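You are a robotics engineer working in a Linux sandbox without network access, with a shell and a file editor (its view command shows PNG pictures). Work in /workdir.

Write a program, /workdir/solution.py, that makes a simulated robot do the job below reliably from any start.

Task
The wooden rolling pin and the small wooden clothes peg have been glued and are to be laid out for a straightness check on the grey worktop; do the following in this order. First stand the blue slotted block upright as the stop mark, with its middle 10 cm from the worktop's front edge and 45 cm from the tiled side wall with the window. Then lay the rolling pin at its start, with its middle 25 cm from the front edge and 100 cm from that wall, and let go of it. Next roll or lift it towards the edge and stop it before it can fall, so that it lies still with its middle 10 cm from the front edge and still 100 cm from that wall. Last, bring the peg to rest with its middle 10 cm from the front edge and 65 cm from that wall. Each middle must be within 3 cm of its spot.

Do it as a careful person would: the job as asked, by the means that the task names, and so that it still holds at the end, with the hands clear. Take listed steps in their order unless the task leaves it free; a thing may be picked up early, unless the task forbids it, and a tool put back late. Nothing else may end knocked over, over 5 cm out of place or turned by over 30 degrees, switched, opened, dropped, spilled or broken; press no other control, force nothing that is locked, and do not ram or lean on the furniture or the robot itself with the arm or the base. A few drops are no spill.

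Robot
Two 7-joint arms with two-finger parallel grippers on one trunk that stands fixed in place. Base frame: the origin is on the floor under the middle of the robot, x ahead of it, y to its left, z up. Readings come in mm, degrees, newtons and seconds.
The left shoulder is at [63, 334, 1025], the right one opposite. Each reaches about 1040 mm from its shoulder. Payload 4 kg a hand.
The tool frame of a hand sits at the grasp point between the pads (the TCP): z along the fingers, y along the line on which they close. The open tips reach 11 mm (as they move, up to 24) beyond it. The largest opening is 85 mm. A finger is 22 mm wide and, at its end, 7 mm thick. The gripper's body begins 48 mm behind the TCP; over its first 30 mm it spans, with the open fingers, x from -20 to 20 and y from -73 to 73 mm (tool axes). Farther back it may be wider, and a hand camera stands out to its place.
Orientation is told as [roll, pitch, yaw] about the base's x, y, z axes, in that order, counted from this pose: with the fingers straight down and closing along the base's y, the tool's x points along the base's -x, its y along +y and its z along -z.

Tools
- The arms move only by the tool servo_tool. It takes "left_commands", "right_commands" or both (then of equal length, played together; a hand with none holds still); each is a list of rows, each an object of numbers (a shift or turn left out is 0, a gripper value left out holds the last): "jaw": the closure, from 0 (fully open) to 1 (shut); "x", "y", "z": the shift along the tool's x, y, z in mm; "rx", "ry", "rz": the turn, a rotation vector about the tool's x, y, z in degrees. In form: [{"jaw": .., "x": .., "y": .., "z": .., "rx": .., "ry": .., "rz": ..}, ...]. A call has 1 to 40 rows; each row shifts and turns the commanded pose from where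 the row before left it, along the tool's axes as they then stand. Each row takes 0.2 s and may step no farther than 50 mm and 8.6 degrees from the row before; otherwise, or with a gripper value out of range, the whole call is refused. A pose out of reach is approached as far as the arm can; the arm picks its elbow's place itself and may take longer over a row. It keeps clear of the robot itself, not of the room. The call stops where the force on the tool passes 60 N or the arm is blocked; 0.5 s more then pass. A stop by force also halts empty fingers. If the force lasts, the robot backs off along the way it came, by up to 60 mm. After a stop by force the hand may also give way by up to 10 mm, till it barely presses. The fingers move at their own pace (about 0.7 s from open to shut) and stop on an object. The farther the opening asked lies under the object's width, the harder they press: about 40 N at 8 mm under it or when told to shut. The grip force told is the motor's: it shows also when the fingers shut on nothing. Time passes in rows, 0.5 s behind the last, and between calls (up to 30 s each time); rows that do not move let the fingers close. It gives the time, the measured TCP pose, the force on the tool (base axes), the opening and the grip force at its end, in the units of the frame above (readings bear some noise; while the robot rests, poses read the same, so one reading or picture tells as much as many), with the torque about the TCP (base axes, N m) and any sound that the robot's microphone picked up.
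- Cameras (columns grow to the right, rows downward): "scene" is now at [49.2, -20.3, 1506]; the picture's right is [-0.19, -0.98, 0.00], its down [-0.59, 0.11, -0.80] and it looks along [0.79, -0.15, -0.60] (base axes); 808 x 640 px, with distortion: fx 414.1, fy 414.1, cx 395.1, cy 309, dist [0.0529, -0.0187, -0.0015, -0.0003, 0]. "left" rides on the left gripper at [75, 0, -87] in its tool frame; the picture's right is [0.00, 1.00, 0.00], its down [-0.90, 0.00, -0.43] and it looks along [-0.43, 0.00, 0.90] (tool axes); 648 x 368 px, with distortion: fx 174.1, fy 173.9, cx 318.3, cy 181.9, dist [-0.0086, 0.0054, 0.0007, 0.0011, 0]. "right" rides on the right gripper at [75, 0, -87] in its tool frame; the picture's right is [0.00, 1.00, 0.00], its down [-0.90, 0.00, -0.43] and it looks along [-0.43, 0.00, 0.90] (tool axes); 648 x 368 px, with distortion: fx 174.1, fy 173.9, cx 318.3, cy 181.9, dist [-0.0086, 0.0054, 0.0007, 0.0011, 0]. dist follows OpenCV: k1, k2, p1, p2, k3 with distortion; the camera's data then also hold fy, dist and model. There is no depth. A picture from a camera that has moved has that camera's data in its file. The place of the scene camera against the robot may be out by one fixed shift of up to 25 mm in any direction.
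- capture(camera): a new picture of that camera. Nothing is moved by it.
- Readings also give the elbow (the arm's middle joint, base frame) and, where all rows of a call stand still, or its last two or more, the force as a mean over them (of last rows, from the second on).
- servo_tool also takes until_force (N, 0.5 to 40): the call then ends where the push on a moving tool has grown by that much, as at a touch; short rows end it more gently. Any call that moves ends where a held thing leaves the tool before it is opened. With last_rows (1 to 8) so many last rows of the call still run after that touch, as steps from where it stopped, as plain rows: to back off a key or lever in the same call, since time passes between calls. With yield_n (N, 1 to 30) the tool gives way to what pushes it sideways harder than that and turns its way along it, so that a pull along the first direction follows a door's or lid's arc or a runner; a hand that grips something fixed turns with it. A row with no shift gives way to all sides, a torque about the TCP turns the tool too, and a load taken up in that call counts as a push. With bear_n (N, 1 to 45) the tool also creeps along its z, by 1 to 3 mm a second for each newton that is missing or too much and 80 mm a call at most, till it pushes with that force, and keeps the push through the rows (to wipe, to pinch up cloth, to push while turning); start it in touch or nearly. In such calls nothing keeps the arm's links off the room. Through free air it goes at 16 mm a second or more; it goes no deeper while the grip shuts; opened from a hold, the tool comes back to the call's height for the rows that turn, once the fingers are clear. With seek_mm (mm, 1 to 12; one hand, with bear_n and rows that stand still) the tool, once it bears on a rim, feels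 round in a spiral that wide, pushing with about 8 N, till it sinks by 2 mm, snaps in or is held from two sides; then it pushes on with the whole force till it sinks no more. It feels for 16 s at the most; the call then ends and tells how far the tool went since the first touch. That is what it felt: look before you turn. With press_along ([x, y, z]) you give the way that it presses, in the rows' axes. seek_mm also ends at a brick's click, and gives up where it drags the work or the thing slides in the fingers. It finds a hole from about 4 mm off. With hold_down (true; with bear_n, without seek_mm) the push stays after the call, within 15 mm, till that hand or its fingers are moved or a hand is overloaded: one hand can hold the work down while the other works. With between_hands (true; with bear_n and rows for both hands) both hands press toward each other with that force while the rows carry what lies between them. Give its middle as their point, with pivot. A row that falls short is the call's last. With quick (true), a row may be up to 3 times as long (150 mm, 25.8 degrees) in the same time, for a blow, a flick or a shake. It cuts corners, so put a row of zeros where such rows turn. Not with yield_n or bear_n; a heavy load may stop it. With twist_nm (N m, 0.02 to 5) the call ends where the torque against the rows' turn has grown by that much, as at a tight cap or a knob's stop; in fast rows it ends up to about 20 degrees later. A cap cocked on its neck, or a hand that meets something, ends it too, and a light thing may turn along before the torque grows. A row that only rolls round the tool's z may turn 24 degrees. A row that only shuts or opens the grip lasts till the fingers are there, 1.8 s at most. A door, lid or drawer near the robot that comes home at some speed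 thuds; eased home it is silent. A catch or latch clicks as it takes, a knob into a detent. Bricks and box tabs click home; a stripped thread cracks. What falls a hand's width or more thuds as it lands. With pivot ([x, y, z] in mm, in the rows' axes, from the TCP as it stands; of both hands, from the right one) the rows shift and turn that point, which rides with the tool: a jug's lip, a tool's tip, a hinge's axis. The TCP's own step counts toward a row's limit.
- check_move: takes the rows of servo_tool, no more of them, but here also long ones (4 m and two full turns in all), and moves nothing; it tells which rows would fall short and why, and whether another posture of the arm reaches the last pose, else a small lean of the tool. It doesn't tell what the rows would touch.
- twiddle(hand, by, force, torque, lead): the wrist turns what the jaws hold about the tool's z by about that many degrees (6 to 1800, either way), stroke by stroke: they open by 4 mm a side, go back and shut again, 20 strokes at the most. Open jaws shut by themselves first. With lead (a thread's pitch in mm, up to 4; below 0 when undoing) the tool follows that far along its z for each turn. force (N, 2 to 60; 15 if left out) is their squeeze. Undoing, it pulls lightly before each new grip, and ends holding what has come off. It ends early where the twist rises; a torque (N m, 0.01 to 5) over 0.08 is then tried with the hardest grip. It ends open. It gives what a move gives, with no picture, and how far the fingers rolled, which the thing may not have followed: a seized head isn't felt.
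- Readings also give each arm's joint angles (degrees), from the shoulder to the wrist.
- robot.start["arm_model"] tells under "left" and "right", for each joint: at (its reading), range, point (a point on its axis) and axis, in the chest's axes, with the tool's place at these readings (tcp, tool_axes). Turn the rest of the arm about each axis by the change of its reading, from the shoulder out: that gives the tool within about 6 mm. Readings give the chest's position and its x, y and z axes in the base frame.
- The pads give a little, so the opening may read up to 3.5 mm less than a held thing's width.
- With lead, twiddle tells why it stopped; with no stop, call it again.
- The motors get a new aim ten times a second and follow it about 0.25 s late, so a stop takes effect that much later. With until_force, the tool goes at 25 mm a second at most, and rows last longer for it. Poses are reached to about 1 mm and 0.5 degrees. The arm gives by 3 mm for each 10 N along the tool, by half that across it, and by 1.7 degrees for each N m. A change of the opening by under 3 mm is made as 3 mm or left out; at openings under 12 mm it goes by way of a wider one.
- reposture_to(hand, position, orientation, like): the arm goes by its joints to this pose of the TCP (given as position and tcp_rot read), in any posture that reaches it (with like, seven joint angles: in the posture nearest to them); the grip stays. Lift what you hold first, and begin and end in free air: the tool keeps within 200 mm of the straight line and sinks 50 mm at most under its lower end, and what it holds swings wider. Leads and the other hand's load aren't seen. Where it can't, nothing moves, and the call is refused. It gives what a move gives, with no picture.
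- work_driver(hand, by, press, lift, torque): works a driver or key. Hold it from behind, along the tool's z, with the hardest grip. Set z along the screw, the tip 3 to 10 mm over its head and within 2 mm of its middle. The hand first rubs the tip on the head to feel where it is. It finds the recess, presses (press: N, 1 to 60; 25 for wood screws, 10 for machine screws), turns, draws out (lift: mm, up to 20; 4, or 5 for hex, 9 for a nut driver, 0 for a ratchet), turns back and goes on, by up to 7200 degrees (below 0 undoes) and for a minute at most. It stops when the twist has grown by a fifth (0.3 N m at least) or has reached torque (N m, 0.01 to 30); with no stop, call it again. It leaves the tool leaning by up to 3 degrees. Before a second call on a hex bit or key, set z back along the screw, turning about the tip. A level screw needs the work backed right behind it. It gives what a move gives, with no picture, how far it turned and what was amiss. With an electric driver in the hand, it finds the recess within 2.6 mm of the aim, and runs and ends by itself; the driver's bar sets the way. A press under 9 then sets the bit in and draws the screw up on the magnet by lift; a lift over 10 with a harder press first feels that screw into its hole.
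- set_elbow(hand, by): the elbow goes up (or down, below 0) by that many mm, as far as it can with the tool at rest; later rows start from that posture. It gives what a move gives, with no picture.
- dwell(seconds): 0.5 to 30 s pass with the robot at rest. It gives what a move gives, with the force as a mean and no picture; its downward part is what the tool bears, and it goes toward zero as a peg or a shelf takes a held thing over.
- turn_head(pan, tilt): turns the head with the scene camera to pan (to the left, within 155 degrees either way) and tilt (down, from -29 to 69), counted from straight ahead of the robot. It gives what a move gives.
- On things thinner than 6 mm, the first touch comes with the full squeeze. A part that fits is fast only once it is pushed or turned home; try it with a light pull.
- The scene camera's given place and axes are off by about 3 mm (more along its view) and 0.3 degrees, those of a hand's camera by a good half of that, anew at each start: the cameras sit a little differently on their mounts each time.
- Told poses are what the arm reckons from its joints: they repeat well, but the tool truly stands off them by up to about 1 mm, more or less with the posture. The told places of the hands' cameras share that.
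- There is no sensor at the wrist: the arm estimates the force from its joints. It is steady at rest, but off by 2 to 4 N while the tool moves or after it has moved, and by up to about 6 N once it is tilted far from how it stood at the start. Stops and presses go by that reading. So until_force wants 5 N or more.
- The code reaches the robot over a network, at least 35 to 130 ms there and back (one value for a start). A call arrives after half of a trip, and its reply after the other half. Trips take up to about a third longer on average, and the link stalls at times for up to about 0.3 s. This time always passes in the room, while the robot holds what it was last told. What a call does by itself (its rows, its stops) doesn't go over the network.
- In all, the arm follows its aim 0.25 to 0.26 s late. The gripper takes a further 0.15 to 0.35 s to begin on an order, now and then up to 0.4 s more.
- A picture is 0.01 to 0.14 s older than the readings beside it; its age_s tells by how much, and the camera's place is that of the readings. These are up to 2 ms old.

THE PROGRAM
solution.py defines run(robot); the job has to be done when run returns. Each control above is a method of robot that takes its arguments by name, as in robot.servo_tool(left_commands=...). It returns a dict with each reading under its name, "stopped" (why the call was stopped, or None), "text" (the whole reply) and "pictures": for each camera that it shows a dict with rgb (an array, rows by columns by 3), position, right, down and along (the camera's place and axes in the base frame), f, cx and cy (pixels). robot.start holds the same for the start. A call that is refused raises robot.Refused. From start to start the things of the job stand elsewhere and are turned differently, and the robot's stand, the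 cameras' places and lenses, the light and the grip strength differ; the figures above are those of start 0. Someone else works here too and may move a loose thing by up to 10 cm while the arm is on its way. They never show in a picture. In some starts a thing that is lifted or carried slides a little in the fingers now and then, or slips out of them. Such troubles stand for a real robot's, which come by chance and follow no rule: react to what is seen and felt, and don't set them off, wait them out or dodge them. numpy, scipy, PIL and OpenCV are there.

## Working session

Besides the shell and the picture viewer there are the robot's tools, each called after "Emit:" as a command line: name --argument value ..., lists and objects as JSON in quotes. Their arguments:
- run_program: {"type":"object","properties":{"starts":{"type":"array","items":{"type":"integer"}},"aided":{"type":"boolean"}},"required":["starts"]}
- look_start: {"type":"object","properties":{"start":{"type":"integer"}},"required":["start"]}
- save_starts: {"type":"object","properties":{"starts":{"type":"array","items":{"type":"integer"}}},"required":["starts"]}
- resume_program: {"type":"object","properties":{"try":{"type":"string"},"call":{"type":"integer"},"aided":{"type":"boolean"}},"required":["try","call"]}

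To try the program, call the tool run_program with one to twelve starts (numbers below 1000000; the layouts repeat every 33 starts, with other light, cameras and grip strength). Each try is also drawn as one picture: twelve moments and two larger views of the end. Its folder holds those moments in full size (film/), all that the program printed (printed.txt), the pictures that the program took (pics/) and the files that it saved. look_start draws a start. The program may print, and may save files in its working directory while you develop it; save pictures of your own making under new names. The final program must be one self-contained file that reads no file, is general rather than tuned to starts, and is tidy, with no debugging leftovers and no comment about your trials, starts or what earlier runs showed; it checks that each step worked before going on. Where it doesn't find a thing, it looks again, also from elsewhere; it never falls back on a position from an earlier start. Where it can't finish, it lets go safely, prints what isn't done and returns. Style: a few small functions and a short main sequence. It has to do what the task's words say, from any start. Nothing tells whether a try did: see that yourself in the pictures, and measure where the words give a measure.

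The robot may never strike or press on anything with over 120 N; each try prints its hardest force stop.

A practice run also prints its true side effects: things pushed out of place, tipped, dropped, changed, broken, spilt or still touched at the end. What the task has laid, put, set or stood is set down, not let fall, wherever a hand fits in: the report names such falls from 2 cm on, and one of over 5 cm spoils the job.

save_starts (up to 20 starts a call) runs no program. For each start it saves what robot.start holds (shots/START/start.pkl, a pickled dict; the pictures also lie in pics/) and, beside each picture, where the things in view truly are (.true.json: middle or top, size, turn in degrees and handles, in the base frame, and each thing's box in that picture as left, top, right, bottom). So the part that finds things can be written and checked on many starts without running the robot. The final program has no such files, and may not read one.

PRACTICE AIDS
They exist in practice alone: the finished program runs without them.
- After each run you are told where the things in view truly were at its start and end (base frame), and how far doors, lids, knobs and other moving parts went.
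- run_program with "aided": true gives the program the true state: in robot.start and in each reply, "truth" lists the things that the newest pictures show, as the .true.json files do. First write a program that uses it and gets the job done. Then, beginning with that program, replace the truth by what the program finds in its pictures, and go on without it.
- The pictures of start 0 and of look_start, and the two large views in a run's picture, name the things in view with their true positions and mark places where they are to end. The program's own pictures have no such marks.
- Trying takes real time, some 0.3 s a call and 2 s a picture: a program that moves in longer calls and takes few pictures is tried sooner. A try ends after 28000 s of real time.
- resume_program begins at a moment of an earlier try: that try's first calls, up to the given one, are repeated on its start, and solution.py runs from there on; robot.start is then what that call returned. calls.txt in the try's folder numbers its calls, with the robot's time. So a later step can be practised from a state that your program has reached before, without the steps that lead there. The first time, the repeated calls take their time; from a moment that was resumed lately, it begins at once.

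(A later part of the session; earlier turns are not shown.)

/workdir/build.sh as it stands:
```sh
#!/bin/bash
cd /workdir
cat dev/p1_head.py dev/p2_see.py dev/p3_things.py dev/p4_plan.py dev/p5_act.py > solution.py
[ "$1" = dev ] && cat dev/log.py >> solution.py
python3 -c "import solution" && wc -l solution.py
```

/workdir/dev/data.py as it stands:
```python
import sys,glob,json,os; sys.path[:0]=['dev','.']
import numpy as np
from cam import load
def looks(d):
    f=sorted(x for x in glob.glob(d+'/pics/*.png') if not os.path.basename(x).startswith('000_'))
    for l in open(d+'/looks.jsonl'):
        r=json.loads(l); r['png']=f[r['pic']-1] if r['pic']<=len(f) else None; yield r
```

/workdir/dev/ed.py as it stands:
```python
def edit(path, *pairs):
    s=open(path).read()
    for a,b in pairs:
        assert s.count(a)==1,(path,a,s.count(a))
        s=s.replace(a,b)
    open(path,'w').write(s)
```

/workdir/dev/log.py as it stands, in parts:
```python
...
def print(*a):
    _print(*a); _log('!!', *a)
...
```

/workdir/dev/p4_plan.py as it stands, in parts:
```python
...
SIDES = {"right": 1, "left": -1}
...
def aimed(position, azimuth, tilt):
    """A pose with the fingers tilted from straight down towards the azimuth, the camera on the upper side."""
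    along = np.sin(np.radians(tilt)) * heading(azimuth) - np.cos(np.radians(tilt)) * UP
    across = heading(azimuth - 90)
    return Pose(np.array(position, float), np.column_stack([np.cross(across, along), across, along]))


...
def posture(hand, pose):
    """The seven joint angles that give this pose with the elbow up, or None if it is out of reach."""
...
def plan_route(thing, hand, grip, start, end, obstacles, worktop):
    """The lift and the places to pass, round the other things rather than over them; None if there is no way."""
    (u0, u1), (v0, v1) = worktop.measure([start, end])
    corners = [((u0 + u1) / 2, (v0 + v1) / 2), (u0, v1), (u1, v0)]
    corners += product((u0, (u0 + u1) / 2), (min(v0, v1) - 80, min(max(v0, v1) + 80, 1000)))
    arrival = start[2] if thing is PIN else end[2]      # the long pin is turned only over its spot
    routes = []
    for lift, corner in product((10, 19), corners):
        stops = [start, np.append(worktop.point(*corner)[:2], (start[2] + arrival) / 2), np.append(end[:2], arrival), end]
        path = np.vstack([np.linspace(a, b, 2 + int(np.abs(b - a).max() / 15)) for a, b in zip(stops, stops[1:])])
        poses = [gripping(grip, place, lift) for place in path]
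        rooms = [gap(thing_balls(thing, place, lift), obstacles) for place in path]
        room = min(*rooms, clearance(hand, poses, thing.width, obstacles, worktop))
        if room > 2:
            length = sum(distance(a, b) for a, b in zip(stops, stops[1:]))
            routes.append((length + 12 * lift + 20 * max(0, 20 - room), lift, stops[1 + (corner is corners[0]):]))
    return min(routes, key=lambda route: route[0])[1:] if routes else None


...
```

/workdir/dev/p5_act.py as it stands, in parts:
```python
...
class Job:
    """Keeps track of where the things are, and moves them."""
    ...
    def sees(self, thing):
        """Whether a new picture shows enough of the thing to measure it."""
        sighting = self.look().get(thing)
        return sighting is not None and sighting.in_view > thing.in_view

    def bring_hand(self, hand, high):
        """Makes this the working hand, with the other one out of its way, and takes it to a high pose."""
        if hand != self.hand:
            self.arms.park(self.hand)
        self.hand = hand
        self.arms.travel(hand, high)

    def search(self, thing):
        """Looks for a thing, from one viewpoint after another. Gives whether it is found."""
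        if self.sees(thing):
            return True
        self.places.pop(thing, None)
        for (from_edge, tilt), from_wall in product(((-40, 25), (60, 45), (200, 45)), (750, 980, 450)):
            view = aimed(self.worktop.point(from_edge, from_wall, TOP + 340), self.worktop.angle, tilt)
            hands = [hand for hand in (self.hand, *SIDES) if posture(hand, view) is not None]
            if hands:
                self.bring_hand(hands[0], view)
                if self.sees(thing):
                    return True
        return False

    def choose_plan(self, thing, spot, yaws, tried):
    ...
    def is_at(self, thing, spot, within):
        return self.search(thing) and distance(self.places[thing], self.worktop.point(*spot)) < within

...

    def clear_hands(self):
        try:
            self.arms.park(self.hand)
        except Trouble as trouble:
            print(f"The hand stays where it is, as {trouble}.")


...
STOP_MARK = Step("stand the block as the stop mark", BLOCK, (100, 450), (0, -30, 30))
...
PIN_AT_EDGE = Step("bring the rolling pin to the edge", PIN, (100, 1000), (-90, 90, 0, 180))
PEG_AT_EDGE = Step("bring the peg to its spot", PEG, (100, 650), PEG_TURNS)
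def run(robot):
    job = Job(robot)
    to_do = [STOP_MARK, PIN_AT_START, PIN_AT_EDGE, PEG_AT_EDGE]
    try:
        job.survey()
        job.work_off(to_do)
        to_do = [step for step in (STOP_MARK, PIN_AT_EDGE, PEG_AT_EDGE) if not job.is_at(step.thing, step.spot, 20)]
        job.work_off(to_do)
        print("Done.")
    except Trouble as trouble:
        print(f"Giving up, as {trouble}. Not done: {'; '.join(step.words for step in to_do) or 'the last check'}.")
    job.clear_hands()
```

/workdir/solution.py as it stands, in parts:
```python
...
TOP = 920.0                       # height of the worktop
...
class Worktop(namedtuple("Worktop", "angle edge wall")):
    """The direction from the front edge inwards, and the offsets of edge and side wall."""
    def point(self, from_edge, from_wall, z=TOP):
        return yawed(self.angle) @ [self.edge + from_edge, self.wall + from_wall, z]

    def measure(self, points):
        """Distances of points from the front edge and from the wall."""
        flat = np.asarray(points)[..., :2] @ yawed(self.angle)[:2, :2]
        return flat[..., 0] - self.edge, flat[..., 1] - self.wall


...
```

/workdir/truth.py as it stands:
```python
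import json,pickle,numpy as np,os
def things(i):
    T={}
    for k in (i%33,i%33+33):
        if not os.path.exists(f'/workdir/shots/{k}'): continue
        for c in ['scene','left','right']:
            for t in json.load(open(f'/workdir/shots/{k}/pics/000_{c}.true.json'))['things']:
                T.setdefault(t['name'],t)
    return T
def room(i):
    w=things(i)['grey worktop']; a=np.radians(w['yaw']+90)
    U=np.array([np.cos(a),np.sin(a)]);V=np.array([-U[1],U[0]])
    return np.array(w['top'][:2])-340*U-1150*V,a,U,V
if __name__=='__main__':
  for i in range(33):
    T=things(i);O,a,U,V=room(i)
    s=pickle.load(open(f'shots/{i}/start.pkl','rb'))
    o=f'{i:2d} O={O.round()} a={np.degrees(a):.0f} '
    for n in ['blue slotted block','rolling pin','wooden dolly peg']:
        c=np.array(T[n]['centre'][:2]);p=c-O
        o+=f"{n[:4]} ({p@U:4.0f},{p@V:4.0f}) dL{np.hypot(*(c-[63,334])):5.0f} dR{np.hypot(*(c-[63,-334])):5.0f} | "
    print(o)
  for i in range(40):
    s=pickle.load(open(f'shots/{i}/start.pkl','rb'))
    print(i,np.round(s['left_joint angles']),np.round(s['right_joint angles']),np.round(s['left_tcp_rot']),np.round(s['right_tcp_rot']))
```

View /workdir/runs/012_start80/film.png

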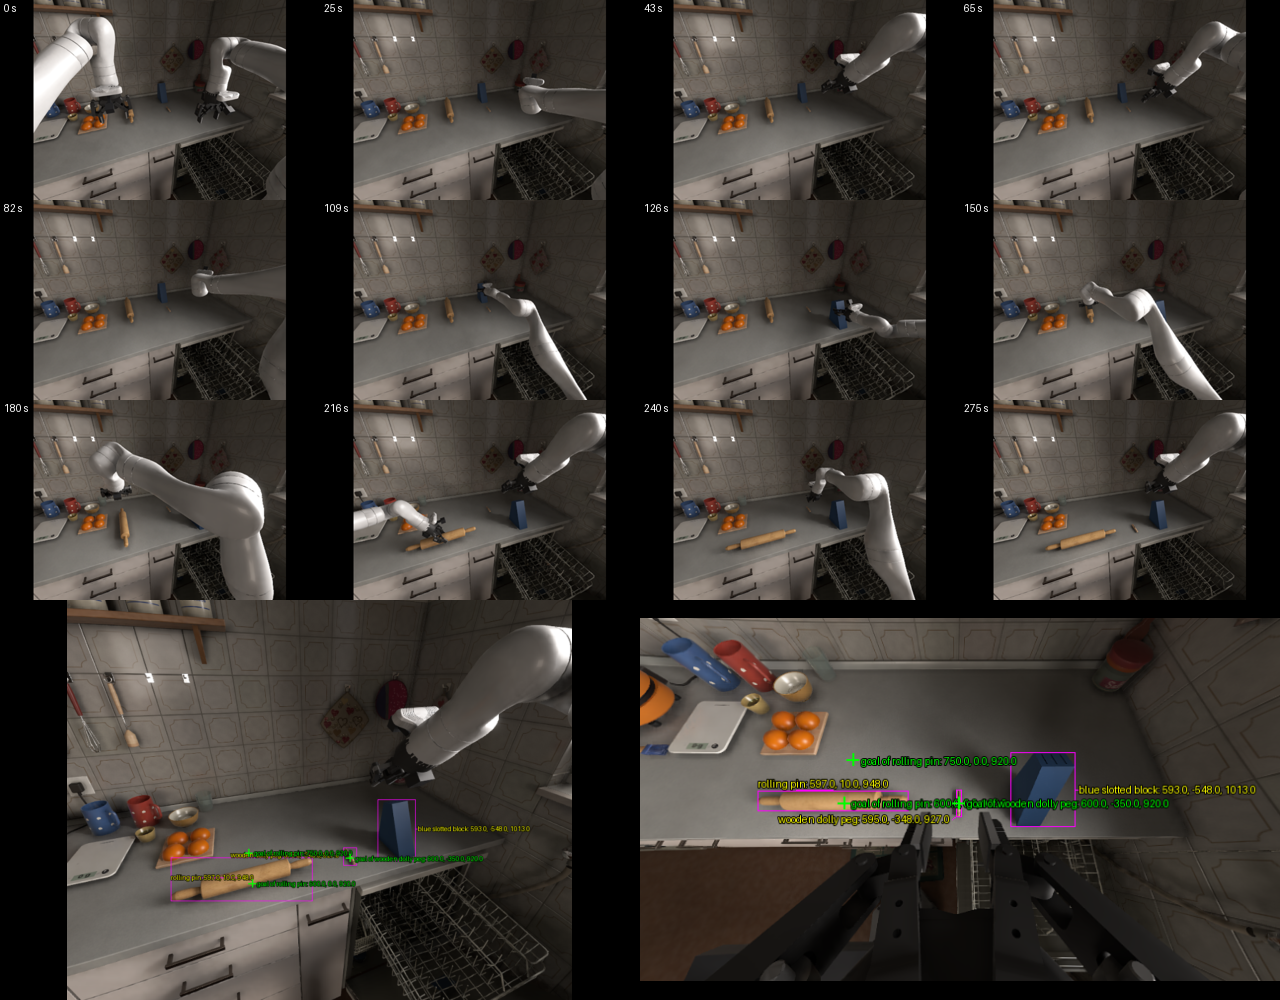

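```bash
cd /workdir && grep -E "^(7[3-9]|8[0-5]) |rolli" runs/012_start78/log.txt | awk '/^73 /{f=1} f' | head -22 | cut -c1-210; echo; grep -E "^(9[4-9]|10[0-4]) " runs/012_start79/log.txt | cut -c1-210
```

```text
73 capture left
      rolli true [676 653 948] yaw 45.0 tilt 0 seen [678 656 45] ov 0.98 iv 0.60 err [1.5 3.2]
74 t=159.6 servo_tool l 8 [675.1 654.1 953.3] [0 30 -135] F [1.4 1.3 -0.9] w 80.5 g 0.0 q [-22 39 3 76 14 38 -30] armgap 432 elz 1353  
75 capture left
      rolli true [676 653 948] yaw 45.0 tilt 0 seen [678 656 45] ov 0.99 iv 0.48 err [1.5 3.2]
76 t=161.9 servo_tool l 1 [674.9 653.2 953.9] [0 30 -135] F [-0.2 -0.6 -0.6] w 55.1 g 41.3 q [-22 38 3 76 14 38 -30] armgap 432 elz 1354  
77 t=163.3 servo_tool l 4 [674.6 653.6 963.5] [-0 30 -135] F [-0.6 -1.6 -5.7] w 55.1 g 40.9 q [-21 38 3 75 14 39 -30] armgap 431 elz 1356  
78 t=167.4 servo_tool l 18 [486.3 560.8 963.5] [0 30 -135] F [0.8 1.2 -4.0] w 55.1 g 40.7 q [-13 14 10 116 21 24 -40] armgap 484 elz 1434  
79 t=168.4 servo_tool l 2 [487.6 560.9 963.3] [-0 30 -135] F [-0.3 0.2 -5.2] w 55.1 g 40.3 q [-11 14 11 116 23 24 -42] armgap 481 elz 1433  
80 t=169.9 servo_tool l 8 [487.4 560.7 963.2] [-0 30 -135] F [0.0 1.3 -3.3] w 55.1 g 41.0 q [-11 14 12 117 23 24 -43] armgap 481 elz 1433 STOP stopped in row 5 (left hand): the force on the tool changed by as m
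81 t=171.1 servo_tool l 1 [487.5 560.8 963.4] [-0 30 -135] F [-1.1 0.2 -0.4] w 79.9 g 0.1 q [-11 14 12 117 23 24 -43] armgap 481 elz 1433  
82 t=172.7 dwell l 0 [487.5 560.8 963.2] [-0 30 -135] F [-1.0 0.2 -0.2] w 79.9 g 0.1 q [-11 14 12 117 23 24 -43] armgap 481 elz 1433  
83 t=175.5 servo_tool l 11 [445.0 518.0 1067.0] [-0 30 -135] F [-0.9 -0.1 -2.1] w 79.9 g 0.1 q [-7 -1 9 112 22 44 -42] armgap 500 elz 1445  
84 capture left
      rolli true [505 580 948] yaw 45.0 tilt 18 seen [505 580 45] ov 0.97 iv 0.92 err [-0.4 0.3]
85 capture left
      rolli true [505 580 948] yaw 45.0 tilt 18 seen [505 581 45] ov 0.97 iv 0.92 err [0.1 0.8]
== MOVE rolling pin left tilt 20 grip [-2 0 33] [505 581 45] -> [490 564 45] lift 10 stops 2
      rolli true [505 580 948] yaw 45.0 tilt 18 seen [506 582 45] ov 0.97 iv 1.00 err [0.6 2.5]
      rolli true [505 580 948] yaw 45.0 tilt 18 seen [506 581 45] ov 0.97 iv 0.90 err [0.6 1.5]
      rolli true [505 580 948] yaw 45.0 tilt 18 seen [507 583 45] ov 0.98 iv 0.79 err [1.6 2.5]
      rolli true [505 580 948] yaw 45.0 tilt 18 seen [506 582 45] ov 0.98 iv 0.65 err [1.1 2.0]

94 t=189.9 servo_tool l 8 [519.2 456.6 952.9] [0 30 -135] F [1.3 -0.8 1.3] w 79.9 g 0.1 q [9 16 15 116 33 29 -67] armgap 476 elz 1429  
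95 capture left
96 t=192.2 servo_tool l 1 [519.1 456.4 952.4] [-0 30 -135] F [3.6 1.1 -0.1] w 55.2 g 44.4 q [9 16 14 116 32 29 -67] armgap 475 elz 1429  
97 t=193.6 servo_tool l 4 [519.7 455.8 963.6] [0 30 -135] F [2.1 -0.3 -4.8] w 55.2 g 44.8 q [9 15 14 115 32 31 -66] armgap 478 elz 1431  
98 t=196.8 servo_tool l 13 [413.0 350.5 964.2] [-0 30 -135] F [2.2 -0.9 -4.7] w 55.2 g 44.3 q [28 4 9 129 41 42 -94] armgap 500 elz 1445  
99 t=205.3 servo_tool l 40 [413.2 355.5 964.5] [-0 30 135] F [3.9 1.2 -6.2] w 55.7 g 44.5 q [81 -30 88 128 9 35 50] armgap 500 elz 1393  
100 t=206.6 servo_tool l 10 [413.2 355.4 964.5] [-0 30 135] F [4.9 1.9 -5.4] w 55.7 g 44.6 q [81 -30 88 128 9 35 50] armgap 500 elz 1393 STOP stopped in row 4 (left hand): the force on the tool changed by as mu
101 t=207.8 servo_tool l 1 [413.3 355.4 964.6] [-0 30 135] F [4.3 1.9 -1.1] w 79.9 g 0.0 q [81 -30 88 128 9 35 50] armgap 500 elz 1393  
102 t=209.3 dwell l 0 [413.3 355.4 964.5] [-0 30 135] F [4.3 1.8 -1.2] w 79.9 g 0.0 q [81 -30 88 128 9 35 50] armgap 500 elz 1393  
103 t=212.1 servo_tool l 11 [370.5 397.7 1068.1] [-0 30 135] F [3.8 0.0 -3.1] w 79.9 g 0.0 q [58 -33 65 116 7 60 51] armgap 500 elz 1381  
104 capture left
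```

```bash
cd /workdir && ./build.sh dev && ls runs/012_start80 && python3 - <<'EOF'
from truth import *
for i in range(33):
    O,a,U,V=room(i)
    print(i, [tuple(np.round(O+100*U+v*V).astype(int).tolist()) for v in (450,1000,650)], end=' | ' if i%2==0 else '\n')
EOF
```

```text
892 solution.py
calls.txt
film
film.png
log.txt
looks.jsonl
pics
printed.txt
solution.py
0 [(650, -550), (650, 0), (650, -350)] | 1 [(600, -500), (600, 50), (600, -300)]
2 [(500, -650), (500, -100), (500, -450)] | 3 [(650, -550), (650, 0), (650, -350)]
4 [(813, 35), (424, 424), (672, 177)] | 5 [(600, -600), (600, -50), (600, -400)]
6 [(650, -600), (650, -50), (650, -400)] | 7 [(600, -550), (600, 0), (600, -350)]
8 [(600, -550), (600, 0), (600, -350)] | 9 [(600, -550), (600, 0), (600, -350)]
10 [(600, -550), (600, 0), (600, -350)] | 11 [(500, -650), (500, -100), (500, -450)]
12 [(777, 71), (388, 460), (636, 213)] | 13 [(813, -35), (424, 354), (672, 107)]
14 [(600, -550), (600, 0), (600, -350)] | 15 [(600, -500), (600, 50), (600, -300)]
16 [(600, -550), (600, 0), (600, -350)] | 17 [(500, -650), (500, -100), (500, -450)]
18 [(500, -650), (500, -100), (500, -450)] | 19 [(600, -550), (600, 0), (600, -350)]
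20 [(600, -500), (600, 50), (600, -300)] | 21 [(600, -550), (600, 0), (600, -350)]
22 [(600, -550), (600, 0), (600, -350)] | 23 [(884, -106), (495, 283), (743, 36)]
24 [(600, -550), (600, 0), (600, -350)] | 25 [(600, -500), (600, 50), (600, -300)]
26 [(500, -650), (500, -100), (500, -450)] | 27 [(600, -600), (600, -50), (600, -400)]
28 [(500, -650), (500, -100), (500, -450)] | 29 [(500, -650), (500, -100), (500, -450)]
30 [(600, -550), (600, 0), (600, -350)] | 31 [(600, -550), (600, 0), (600, -350)]
32 [(600, -500), (600, 50), (600, -300)] | 
```

Emit:
run_program --starts '[81,82,83,84,85,86,87,88,89,90,91,92]' --aided true

```text
start 81: the program ran to its end; ended at 211 s after 105 calls; force stops 0; side effects: none; picture: runs/013_start81/film.png
truly, at the start (base frame, mm): blue slotted block middle [874.0, -529.0, 1013.0], turned -90.0 degrees; grey worktop top [840.0, 200.0, 920.0], turned -90.0 degrees; rolling pin middle [824.0, -169.0, 948.0], turned 0.0 degrees; wooden dolly peg middle [728.0, -241.0, 927.0], turned -90.0 degrees; orange half middle [815.0, 225.0, 949.0], turned -90.0 degrees; orange half middle [815.0, 305.0, 949.0], turned -90.0 degrees; top baking drawer middle [733.0, 224.0, 793.0], slid to 0.0 (shut 0.0, open 400.0)
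truly, at the end (base frame, mm): blue slotted block middle [596.0, -502.0, 1013.0], turned -90.0 degrees; grey worktop top [840.0, 200.0, 920.0], turned -90.0 degrees; rolling pin middle [593.0, 52.0, 948.0], turned -90.0 degrees; wooden dolly peg middle [594.0, -301.0, 927.0], turned -90.0 degrees
truly, parts that move: top baking drawer slides from 0 (shut) to 400 (open) mm: 0 at the start, 0 to 0 on the way, 0 at the end; second baking drawer slides from 0 (shut) to 400 (open) mm: 0 at the start, 0 to 0 on the way, 0 at the end; kitchen scale tare button slides from 0 (shut) to 2 (open) mm: -0 at the start, -0 to -0 on the way, -0 at the end
Done.

start 82: the program ran to its end; ended at 285 s after 137 calls; force stops 0; side effects: none; picture: runs/013_start82/film.png
truly, at the start (base frame, mm): blue slotted block middle [1017.0, -604.0, 1013.0], turned -90.0 degrees; grey worktop top [840.0, 150.0, 920.0], turned -90.0 degrees; rolling pin middle [886.0, -157.0, 948.0], turned 0.0 degrees; wooden dolly peg middle [703.0, -431.0, 927.0], turned -90.0 degrees
truly, at the end (base frame, mm): blue slotted block middle [595.0, -541.0, 1013.0], turned -60.0 degrees; grey worktop top [840.0, 150.0, 920.0], turned -90.0 degrees; rolling pin middle [590.0, 13.0, 948.0], turned -89.0 degrees; wooden dolly peg middle [596.0, -344.0, 927.0], turned -90.0 degrees
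truly, parts that move: dishwasher water valve turns from 0 (shut) to 180 (open) degrees: 180 at the start, 180 to 180 on the way, 180 at the end; top baking drawer slides from 0 (shut) to 400 (open) mm: 0 at the start, 0 to 0 on the way, 0 at the end; second baking drawer slides from 0 (shut) to 400 (open) mm: 0 at the start, 0 to 0 on the way, 0 at the end; kitchen scale tare button slides from 0 (shut) to 2 (open) mm: -0 at the start, -0 to -0 on the way, -0 at the end
Trying again, as the peg is out of sight.
Done.

start 83: the program ran to its end; ended at 216 s after 106 calls; force stops 0; side effects: none; picture: runs/013_start83/film.png
truly, at the start (base frame, mm): blue slotted block middle [605.0, -640.0, 1013.0], turned -90.0 degrees; grey worktop top [740.0, 50.0, 920.0], turned -90.0 degrees; rolling pin middle [703.0, -203.0, 948.0], turned 0.0 degrees; wooden dolly peg middle [887.0, -436.0, 927.0], turned -90.0 degrees; dishwasher water valve middle [197.0, -1028.0, 1029.0], turned to 180.0 degrees (shut 0.0, open 180.0); orange half middle [715.0, 75.0, 949.0], turned -90.0 degrees; orange half middle [715.0, 155.0, 949.0], turned -90.0 degrees; top baking drawer middle [633.0, 74.0, 793.0], slid to 0.0 (shut 0.0, open 400.0)
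truly, at the end (base frame, mm): blue slotted block middle [492.0, -647.0, 1013.0], turned -89.0 degrees; grey worktop top [740.0, 50.0, 920.0], turned -90.0 degrees; rolling pin middle [496.0, -92.0, 948.0], turned -90.0 degrees; wooden dolly peg middle [495.0, -447.0, 927.0], turned -90.0 degrees
truly, parts that move: dishwasher water valve turns from 0 (shut) to 180 (open) degrees: 180 at the start, 180 to 180 on the way, 180 at the end; top baking drawer slides from 0 (shut) to 400 (open) mm: 0 at the start, 0 to 0 on the way, 0 at the end; second baking drawer slides from 0 (shut) to 400 (open) mm: 0 at the start, 0 to 0 on the way, 0 at the end; kitchen scale tare button slides from 0 (shut) to 2 (open) mm: -0 at the start, -0 to -0 on the way, -0 at the end
Done.

start 84: the program ran to its end; ended at 213 s after 106 calls; force stops 0; side effects: none; picture: runs/013_start84/film.png
truly, at the start (base frame, mm): blue slotted block middle [742.0, -577.0, 1013.0], turned -90.0 degrees; grey worktop top [740.0, 50.0, 920.0], turned -90.0 degrees; rolling pin middle [780.0, -283.0, 948.0], turned 0.0 degrees; wooden dolly peg middle [443.0, -368.0, 927.0], turned -90.0 degrees; orange half middle [715.0, 75.0, 949.0], turned -90.0 degrees; orange half middle [715.0, 155.0, 949.0], turned -90.0 degrees; top baking drawer middle [633.0, 74.0, 793.0], slid to 0.0 (shut 0.0, open 400.0)
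truly, at the end (base frame, mm): blue slotted block middle [494.0, -649.0, 1013.0], turned -90.0 degrees; grey worktop top [740.0, 50.0, 920.0], turned -90.0 degrees; rolling pin middle [492.0, -95.0, 948.0], turned -90.0 degrees; wooden dolly peg middle [493.0, -448.0, 927.0], turned -90.0 degrees
truly, parts that move: top baking drawer slides from 0 (shut) to 400 (open) mm: 0 at the start, 0 to 0 on the way, 0 at the end; second baking drawer slides from 0 (shut) to 400 (open) mm: 0 at the start, 0 to 0 on the way, 0 at the end; kitchen scale tare button slides from 0 (shut) to 2 (open) mm: -0 at the start, -0 to -0 on the way, -0 at the end
Done.

start 85: the program ran to its end; ended at 257 s after 125 calls; force stops 0; side effects: none; picture: runs/013_start85/film.png
truly, at the start (base frame, mm): blue slotted block middle [1029.0, -474.0, 1013.0], turned -90.0 degrees; grey worktop top [840.0, 150.0, 920.0], turned -90.0 degrees; rolling pin middle [865.0, -351.0, 948.0], turned 0.0 degrees; wooden dolly peg middle [600.0, -228.0, 927.0], turned -90.0 degrees
truly, at the end (base frame, mm): blue slotted block middle [592.0, -551.0, 1013.0], turned -89.0 degrees; grey worktop top [840.0, 150.0, 920.0], turned -90.0 degrees; rolling pin middle [594.0, 2.0, 948.0], turned -90.0 degrees; wooden dolly peg middle [594.0, -350.0, 927.0], turned -90.0 degrees
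truly, parts that move: dishwasher water valve turns from 0 (shut) to 180 (open) degrees: 180 at the start, 180 to 180 on the way, 180 at the end; top baking drawer slides from 0 (shut) to 400 (open) mm: 0 at the start, 0 to 0 on the way, 0 at the end; second baking drawer slides from 0 (shut) to 400 (open) mm: 0 at the start, 0 to 0 on the way, 0 at the end
Done.

start 86: the program ran to its end; ended at 209 s after 105 calls; force stops 0; side effects: none; picture: runs/013_start86/film.png
truly, at the start (base frame, mm): blue slotted block middle [856.0, -374.0, 1013.0], turned -90.0 degrees; grey worktop top [840.0, 200.0, 920.0], turned -90.0 degrees; rolling pin middle [894.0, -24.0, 948.0], turned 0.0 degrees; wooden dolly peg middle [832.0, -243.0, 927.0], turned -90.0 degrees
truly, at the end (base frame, mm): blue slotted block middle [596.0, -501.0, 1013.0], turned -90.0 degrees; grey worktop top [840.0, 200.0, 920.0], turned -90.0 degrees; rolling pin middle [594.0, 52.0, 948.0], turned -90.0 degrees; wooden dolly peg middle [595.0, -301.0, 927.0], turned -90.0 degrees
truly, parts that move: top baking drawer slides from 0 (shut) to 400 (open) mm: 0 at the start, 0 to 0 on the way, 0 at the end; second baking drawer slides from 0 (shut) to 400 (open) mm: 0 at the start, 0 to 0 on the way, 0 at the end; kitchen scale tare button slides from 0 (shut) to 2 (open) mm: -0 at the start, -0 to -0 on the way, -0 at the end
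Done.

start 87: the program ran to its end; ended at 287 s after 147 calls; force stops 0; side effects: none; picture: runs/013_start87/film.png
truly, at the start (base frame, mm): blue slotted block middle [774.0, -604.0, 1013.0], turned -90.0 degrees; grey worktop top [840.0, 150.0, 920.0], turned -90.0 degrees; rolling pin middle [823.0, -291.0, 948.0], turned 0.0 degrees; wooden dolly peg middle [846.0, -421.0, 927.0], turned -90.0 degrees
truly, at the end (base frame, mm): blue slotted block middle [595.0, -551.0, 1013.0], turned -91.0 degrees; grey worktop top [840.0, 150.0, 920.0], turned -90.0 degrees; rolling pin middle [592.0, 2.0, 948.0], turned -89.0 degrees; wooden dolly peg middle [596.0, -350.0, 927.0], turned -90.0 degrees
truly, parts that move: top baking drawer slides from 0 (shut) to 400 (open) mm: 0 at the start, 0 to 0 on the way, 0 at the end; second baking drawer slides from 0 (shut) to 400 (open) mm: 0 at the start, 0 to 0 on the way, 0 at the end; kitchen scale tare button slides from 0 (shut) to 2 (open) mm: -0 at the start, -0 to -0 on the way, -0 at the end
Trying again, as the peg has slipped or is held up.
Done.

start 88: the program ran to its end; ended at 218 s after 105 calls; force stops 0; side effects: none; picture: runs/013_start88/film.png
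truly, at the start (base frame, mm): blue slotted block middle [710.0, -429.0, 1013.0], turned -90.0 degrees; grey worktop top [840.0, 150.0, 920.0], turned -90.0 degrees; rolling pin middle [821.0, -107.0, 948.0], turned 0.0 degrees; wooden dolly peg middle [978.0, -271.0, 927.0], turned -90.0 degrees
truly, at the end (base frame, mm): blue slotted block middle [593.0, -552.0, 1013.0], turned -90.0 degrees; grey worktop top [840.0, 150.0, 920.0], turned -90.0 degrees; rolling pin middle [594.0, 1.0, 948.0], turned -90.0 degrees; wooden dolly peg middle [593.0, -351.0, 927.0], turned -90.0 degrees
truly, parts that move: dishwasher water valve turns from 0 (shut) to 180 (open) degrees: 180 at the start, 180 to 180 on the way, 180 at the end; top baking drawer slides from 0 (shut) to 400 (open) mm: 0 at the start, 0 to 0 on the way, 0 at the end; second baking drawer slides from 0 (shut) to 400 (open) mm: 0 at the start, 0 to 0 on the way, 0 at the end; kitchen scale tare button slides from 0 (shut) to 2 (open) mm: -0 at the start, -0 to -0 on the way, -0 at the end
Done.

start 89: the program ran to its end; ended at 244 s after 126 calls; force stops 0; side effects: none; picture: runs/013_start89/film.png
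truly, at the start (base frame, mm): blue slotted block middle [863.0, 5.0, 1013.0], turned -45.0 degrees; grey worktop top [558.0, 559.0, 920.0], turned -45.0 degrees; rolling pin middle [816.0, 490.0, 948.0], turned 45.0 degrees; wooden dolly peg middle [914.0, 147.0, 927.0], turned -45.0 degrees; orange half middle [523.0, 559.0, 949.0], turned -45.0 degrees; orange half middle [466.0, 615.0, 949.0], turned -45.0 degrees
truly, at the end (base frame, mm): blue slotted block middle [880.0, -109.0, 1013.0], turned -44.0 degrees; grey worktop top [558.0, 559.0, 920.0], turned -45.0 degrees; rolling pin middle [486.0, 283.0, 948.0], turned -45.0 degrees; wooden dolly peg middle [739.0, 33.0, 927.0], turned -45.0 degrees
truly, parts that move: dishwasher water valve turns from 0 (shut) to 180 (open) degrees: 180 at the start, 180 to 180 on the way, 180 at the end; top baking drawer slides from 0 (shut) to 400 (open) mm: 0 at the start, 0 to 0 on the way, 0 at the end; second baking drawer slides from 0 (shut) to 400 (open) mm: 0 at the start, 0 to 0 on the way, 0 at the end
Done.

start 90: the program ran to its end; ended at 213 s after 105 calls; force stops 0; side effects: none; picture: runs/013_start90/film.png
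truly, at the start (base frame, mm): blue slotted block middle [710.0, -371.0, 1013.0], turned -90.0 degrees; grey worktop top [840.0, 150.0, 920.0], turned -90.0 degrees; rolling pin middle [954.0, -161.0, 948.0], turned 0.0 degrees; wooden dolly peg middle [746.0, -309.0, 927.0], turned -90.0 degrees; orange half middle [815.0, 175.0, 949.0], turned -90.0 degrees
truly, at the end (base frame, mm): blue slotted block middle [593.0, -547.0, 1013.0], turned -89.0 degrees; grey worktop top [840.0, 150.0, 920.0], turned -90.0 degrees; rolling pin middle [596.0, 7.0, 948.0], turned -90.0 degrees; wooden dolly peg middle [595.0, -346.0, 927.0], turned -90.0 degrees
truly, parts that move: dishwasher water valve turns from 0 (shut) to 180 (open) degrees: 180 at the start, 180 to 180 on the way, 180 at the end; top baking drawer slides from 0 (shut) to 400 (open) mm: 0 at the start, 0 to 0 on the way, 0 at the end; second baking drawer slides from 0 (shut) to 400 (open) mm: 0 at the start, 0 to 0 on the way, 0 at the end; kitchen scale tare button slides from 0 (shut) to 2 (open) mm: -0 at the start, -0 to -0 on the way, -0 at the end
Done.

start 91: the program ran to its end; ended at 299 s after 162 calls; force stops 0; side effects: none; picture: runs/013_start91/film.png
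truly, at the start (base frame, mm): blue slotted block middle [1012.0, -419.0, 1013.0], turned -90.0 degrees; grey worktop top [840.0, 200.0, 920.0], turned -90.0 degrees; rolling pin middle [888.0, 35.0, 948.0], turned 0.0 degrees; wooden dolly peg middle [862.0, -292.0, 927.0], turned -90.0 degrees
truly, at the end (base frame, mm): blue slotted block middle [591.0, -498.0, 1013.0], turned -91.0 degrees; grey worktop top [840.0, 200.0, 920.0], turned -90.0 degrees; rolling pin middle [597.0, 53.0, 948.0], turned -89.0 degrees; wooden dolly peg middle [595.0, -298.0, 927.0], turned -90.0 degrees
truly, parts that move: top baking drawer slides from 0 (shut) to 400 (open) mm: 0 at the start, 0 to 0 on the way, 0 at the end; second baking drawer slides from 0 (shut) to 400 (open) mm: 0 at the start, 0 to 0 on the way, 0 at the end; kitchen scale tare button slides from 0 (shut) to 2 (open) mm: -0 at the start, -0 to -0 on the way, -0 at the end
Trying again, as the block has slipped or is held up.
Trying again, as the peg is out of sight.
Done.

start 92: the program ran to its end; ended at 241 s after 125 calls; force stops 0; side effects: none; picture: runs/013_start92/film.png
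truly, at the start (base frame, mm): blue slotted block middle [556.0, -720.0, 1013.0], turned -90.0 degrees; grey worktop top [740.0, 50.0, 920.0], turned -90.0 degrees; rolling pin middle [725.0, -168.0, 948.0], turned 0.0 degrees; wooden dolly peg middle [805.0, -583.0, 927.0], turned -90.0 degrees; orange half middle [715.0, 75.0, 949.0], turned -90.0 degrees; dishwasher water valve middle [197.0, -1028.0, 1029.0], turned to 180.0 degrees (shut 0.0, open 180.0); orange half middle [715.0, 155.0, 949.0], turned -90.0 degrees; top baking drawer middle [633.0, 74.0, 793.0], slid to 0.0 (shut 0.0, open 400.0)
truly, at the end (base frame, mm): blue slotted block middle [494.0, -649.0, 1013.0], turned -89.0 degrees; grey worktop top [740.0, 50.0, 920.0], turned -90.0 degrees; rolling pin middle [496.0, -95.0, 948.0], turned -90.0 degrees; wooden dolly peg middle [495.0, -449.0, 927.0], turned -90.0 degrees
truly, parts that move: dishwasher water valve turns from 0 (shut) to 180 (open) degrees: 180 at the start, 180 to 180 on the way, 180 at the end; top baking drawer slides from 0 (shut) to 400 (open) mm: 0 at the start, 0 to 0 on the way, 0 at the end; second baking drawer slides from 0 (shut) to 400 (open) mm: 0 at the start, 0 to 0 on the way, 0 at the end; kitchen scale tare button slides from 0 (shut) to 2 (open) mm: -0 at the start, -0 to -0 on the way, -0 at the end
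Trying again, as the peg has slipped or is held up.
Done.
```

```bash
cd /workdir && python3 dev/t9.py 'runs/013_*' | cut -c1-190; ./build.sh && (python3 -m pyflakes solution.py 2>/dev/null || echo "no pyflakes"); awk 'length>120{print FILENAME": "FNR": "length}' solution.py; grep -nE "open\(|truth|pickle|json|debug|TODO" solution.py
```

```text
013_start81  | block n15 ov 0.80/0.95 e 4.1/6.9  | g pin n23 ov 0.94/0.96 e 5.8/10.9 [(83, 19, 0.98, 0.48)] | peg n19 ov 0.76/0.85 e 2.8/6.2 
013_start82  | block n18 ov 0.93/0.97 e 2.8/5.7  | g pin n24 ov 0.94/0.95 e 5.8/11.8 [(115, 22, 0.95, 0.61), (117, 22, 0.95, 0.43)] | peg n25 ov 0.70/0.82 e 3.2/5.8 
      moved peg call 107 [ 715. -342.   -1.] -> [704.0, -293.0, 927.0] -92.0 tilt 0 NOT SEEN
013_start83  | block n12 ov 0.91/0.96 e 2.6/4.4  | g pin n23 ov 0.92/0.97 e 4.3/9.0  | peg n25 ov 0.80/0.84 e 3.2/8.8 
013_start84  | block n13 ov 0.85/0.98 e 1.6/11.6  | g pin n27 ov 0.95/0.97 e 2.5/3.5  | peg n12 ov 0.73/0.84 e 2.2/2.6 
013_start85  | block n16 ov 0.89/0.97 e 3.1/6.7  | g pin n24 ov 0.94/0.97 e 2.9/6.0  | peg n22 ov 0.79/0.85 e 2.4/6.8 
013_start86  | block n13 ov 0.92/0.97 e 4.3/12.6  | g pin n24 ov 0.92/0.97 e 2.4/5.1  | peg n22 ov 0.75/0.86 e 4.0/7.9 
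013_start87  | block n21 ov 0.92/0.98 e 2.2/7.1  | g pin n32 ov 0.94/0.95 e 3.0/5.9  | peg n33 ov 0.68/0.79 e 2.1/6.6 
      moved peg call 119 [ 682. -375.   -0.] -> [735.0, -385.0, 927.0] -91.0 tilt 0 seen
013_start88  | block n13 ov 0.88/0.98 e 3.5/5.7  | g pin n23 ov 0.95/0.97 e 1.9/5.1  | peg n27 ov 0.78/0.83 e 2.4/4.2 
013_start89  | block n11 ov 0.88/0.98 e 1.8/5.8  | g pin n30 ov 0.95/0.97 e 1.8/4.5  | peg n24 ov 0.70/0.86 e 2.3/4.1 
013_start90  | block n14 ov 0.82/0.97 e 3.3/4.6  | g pin n25 ov 0.95/0.97 e 3.5/5.5  | peg n20 ov 0.78/0.84 e 3.3/5.0 
013_start91  | block n19 ov 0.93/0.97 e 3.7/7.6  | g pin n34 ov 0.89/0.97 e 3.4/10.8  | peg n30 ov 0.81/0.85 e 3.7/8.3 
      moved block call 31 [ 836. -452.    0.] -> [912.0, -442.0, 1013.0] -89.0 tilt 0 seen
      moved peg call 130 [ 865. -291. -180.] -> [821.0, -347.0, 927.0] -91.0 tilt 0 NOT SEEN
013_start92  | block n14 ov 0.81/0.98 e 1.7/7.7  | g pin n28 ov 0.93/0.97 e 2.8/6.4  | peg n26 ov 0.84/0.89 e 1.1/4.7 
      moved peg call 97 [ 641. -512.    0.] -> [693.0, -532.0, 927.0] -89.0 tilt 0 seen
814 solution.py
no pyflakes
solution.py: 488: 122
```

```bash
cd /workdir && python3 - <<'EOF'
import sys; sys.path.insert(0,'dev')
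from ed import edit
edit('dev/p4_plan.py',
("""        stops = [start, np.append(worktop.point(*corner)[:2], (start[2] + arrival) / 2), np.append(end[:2], arrival), end]
""","""        midway = np.append(worktop.point(*corner)[:2], (start[2] + arrival) / 2)
        stops = [start, midway, np.append(end[:2], arrival), end]
"""))
edit('dev/p5_act.py',
("""    def search(self, thing):
        \"\"\"Looks for a thing, from one viewpoint after another. Gives whether it is found.\"\"\"
        if self.sees(thing):
            return True
        self.places.pop(thing, None)
        for (from_edge, tilt), from_wall in product(((-40, 25), (60, 45), (200, 45)), (750, 980, 450)):
            view = aimed(self.worktop.point(from_edge, from_wall, TOP + 340), self.worktop.angle, tilt)
            hands = [hand for hand in (self.hand, *SIDES) if posture(hand, view) is not None]
            if hands:
                self.bring_hand(hands[0], view)
                if self.sees(thing):
                    return True
        return False
""","""    def viewpoints(self):
        \"\"\"High poses that overlook the worktop, each with a hand that reaches it.\"\"\"
        for (from_edge, tilt), from_wall in product(((-40, 25), (60, 45), (200, 45)), (750, 980, 450)):
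            view = aimed(self.worktop.point(from_edge, from_wall, TOP + 340), self.worktop.angle, tilt)
            hands = [hand for hand in (self.hand, *SIDES) if posture(hand, view) is not None]
            if hands:
                yield hands[0], view

    def search(self, thing):
        \"\"\"Looks for a thing, from one viewpoint after another. Gives whether it is found.\"\"\"
        if self.sees(thing):
            return True
        self.places.pop(thing, None)
        for hand, view in self.viewpoints():
            self.bring_hand(hand, view)
            if self.sees(thing):
                return True
        return False
"""),
("""    def clear_hands(self):
""","""    def undone(self, steps):
        \"\"\"Those of the steps whose things, seen from high above, are no longer on their spots.\"\"\"
        self.bring_hand(*next(self.viewpoints()))
        return [step for step in steps if not self.is_at(step.thing, step.spot, 20)]

    def clear_hands(self):
"""),
("""        to_do = [step for step in (STOP_MARK, PIN_AT_EDGE, PEG_AT_EDGE) if not job.is_at(step.thing, step.spot, 20)]
""","""        to_do = job.undone([STOP_MARK, PIN_AT_EDGE, PEG_AT_EDGE])
"""))
EOF
./build.sh && awk 'length>120{print FILENAME": "FNR": "length}' solution.py
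python3 - <<'EOF'
import sys; sys.path.insert(0,'/workdir')
import numpy as np, solution as S
from truth import room
class R: start={}
for i in range(33):
    O,a,U,V=room(i)
    for h in ('left','right'):
        j=S.Job(R); j.hand=h; j.worktop=S.Worktop(np.degrees(a),O@U,O@V)
        v=list(j.viewpoints())
        print(i,h[0],len(v),v[0][0][0],np.round(j.worktop.measure(v[0][1].position)).astype(int),end=' | ')
    if i%2: print()
EOF
```

```text
825 solution.py
0 l 8 r [-40 750] | 0 r 8 r [-40 750] | 1 l 9 r [-40 750] | 1 r 9 r [-40 750] | 
2 l 9 r [-40 750] | 2 r 9 r [-40 750] | 3 l 8 r [-40 750] | 3 r 8 r [-40 750] | 
4 l 6 l [-40 750] | 4 r 6 l [-40 750] | 5 l 9 r [-40 750] | 5 r 9 r [-40 750] | 
6 l 9 r [-40 750] | 6 r 9 r [-40 750] | 7 l 9 r [-40 750] | 7 r 9 r [-40 750] | 
8 l 9 r [-40 750] | 8 r 9 r [-40 750] | 9 l 9 r [-40 750] | 9 r 9 r [-40 750] | 
10 l 9 r [-40 750] | 10 r 9 r [-40 750] | 11 l 9 r [-40 750] | 11 r 9 r [-40 750] | 
12 l 6 l [-40 750] | 12 r 6 l [-40 750] | 13 l 6 r [-40 750] | 13 r 6 r [-40 750] | 
14 l 9 r [-40 750] | 14 r 9 r [-40 750] | 15 l 9 r [-40 750] | 15 r 9 r [-40 750] | 
16 l 9 r [-40 750] | 16 r 9 r [-40 750] | 17 l 9 r [-40 750] | 17 r 9 r [-40 750] | 
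18 l 9 r [-40 750] | 18 r 9 r [-40 750] | 19 l 9 r [-40 750] | 19 r 9 r [-40 750] | 
20 l 9 r [-40 750] | 20 r 9 r [-40 750] | 21 l 9 r [-40 750] | 21 r 9 r [-40 750] | 
22 l 9 r [-40 750] | 22 r 9 r [-40 750] | 23 l 5 r [-40 750] | 23 r 5 r [-40 750] | 
24 l 9 r [-40 750] | 24 r 9 r [-40 750] | 25 l 9 r [-40 750] | 25 r 9 r [-40 750] | 
26 l 9 r [-40 750] | 26 r 9 r [-40 750] | 27 l 9 r [-40 750] | 27 r 9 r [-40 750] | 
28 l 9 r [-40 750] | 28 r 9 r [-40 750] | 29 l 9 r [-40 750] | 29 r 9 r [-40 750] | 
30 l 9 r [-40 750] | 30 r 9 r [-40 750] | 31 l 9 r [-40 750] | 31 r 9 r [-40 750] | 
32 l 9 r [-40 750] | 32 r 9 r [-40 750] | 
```

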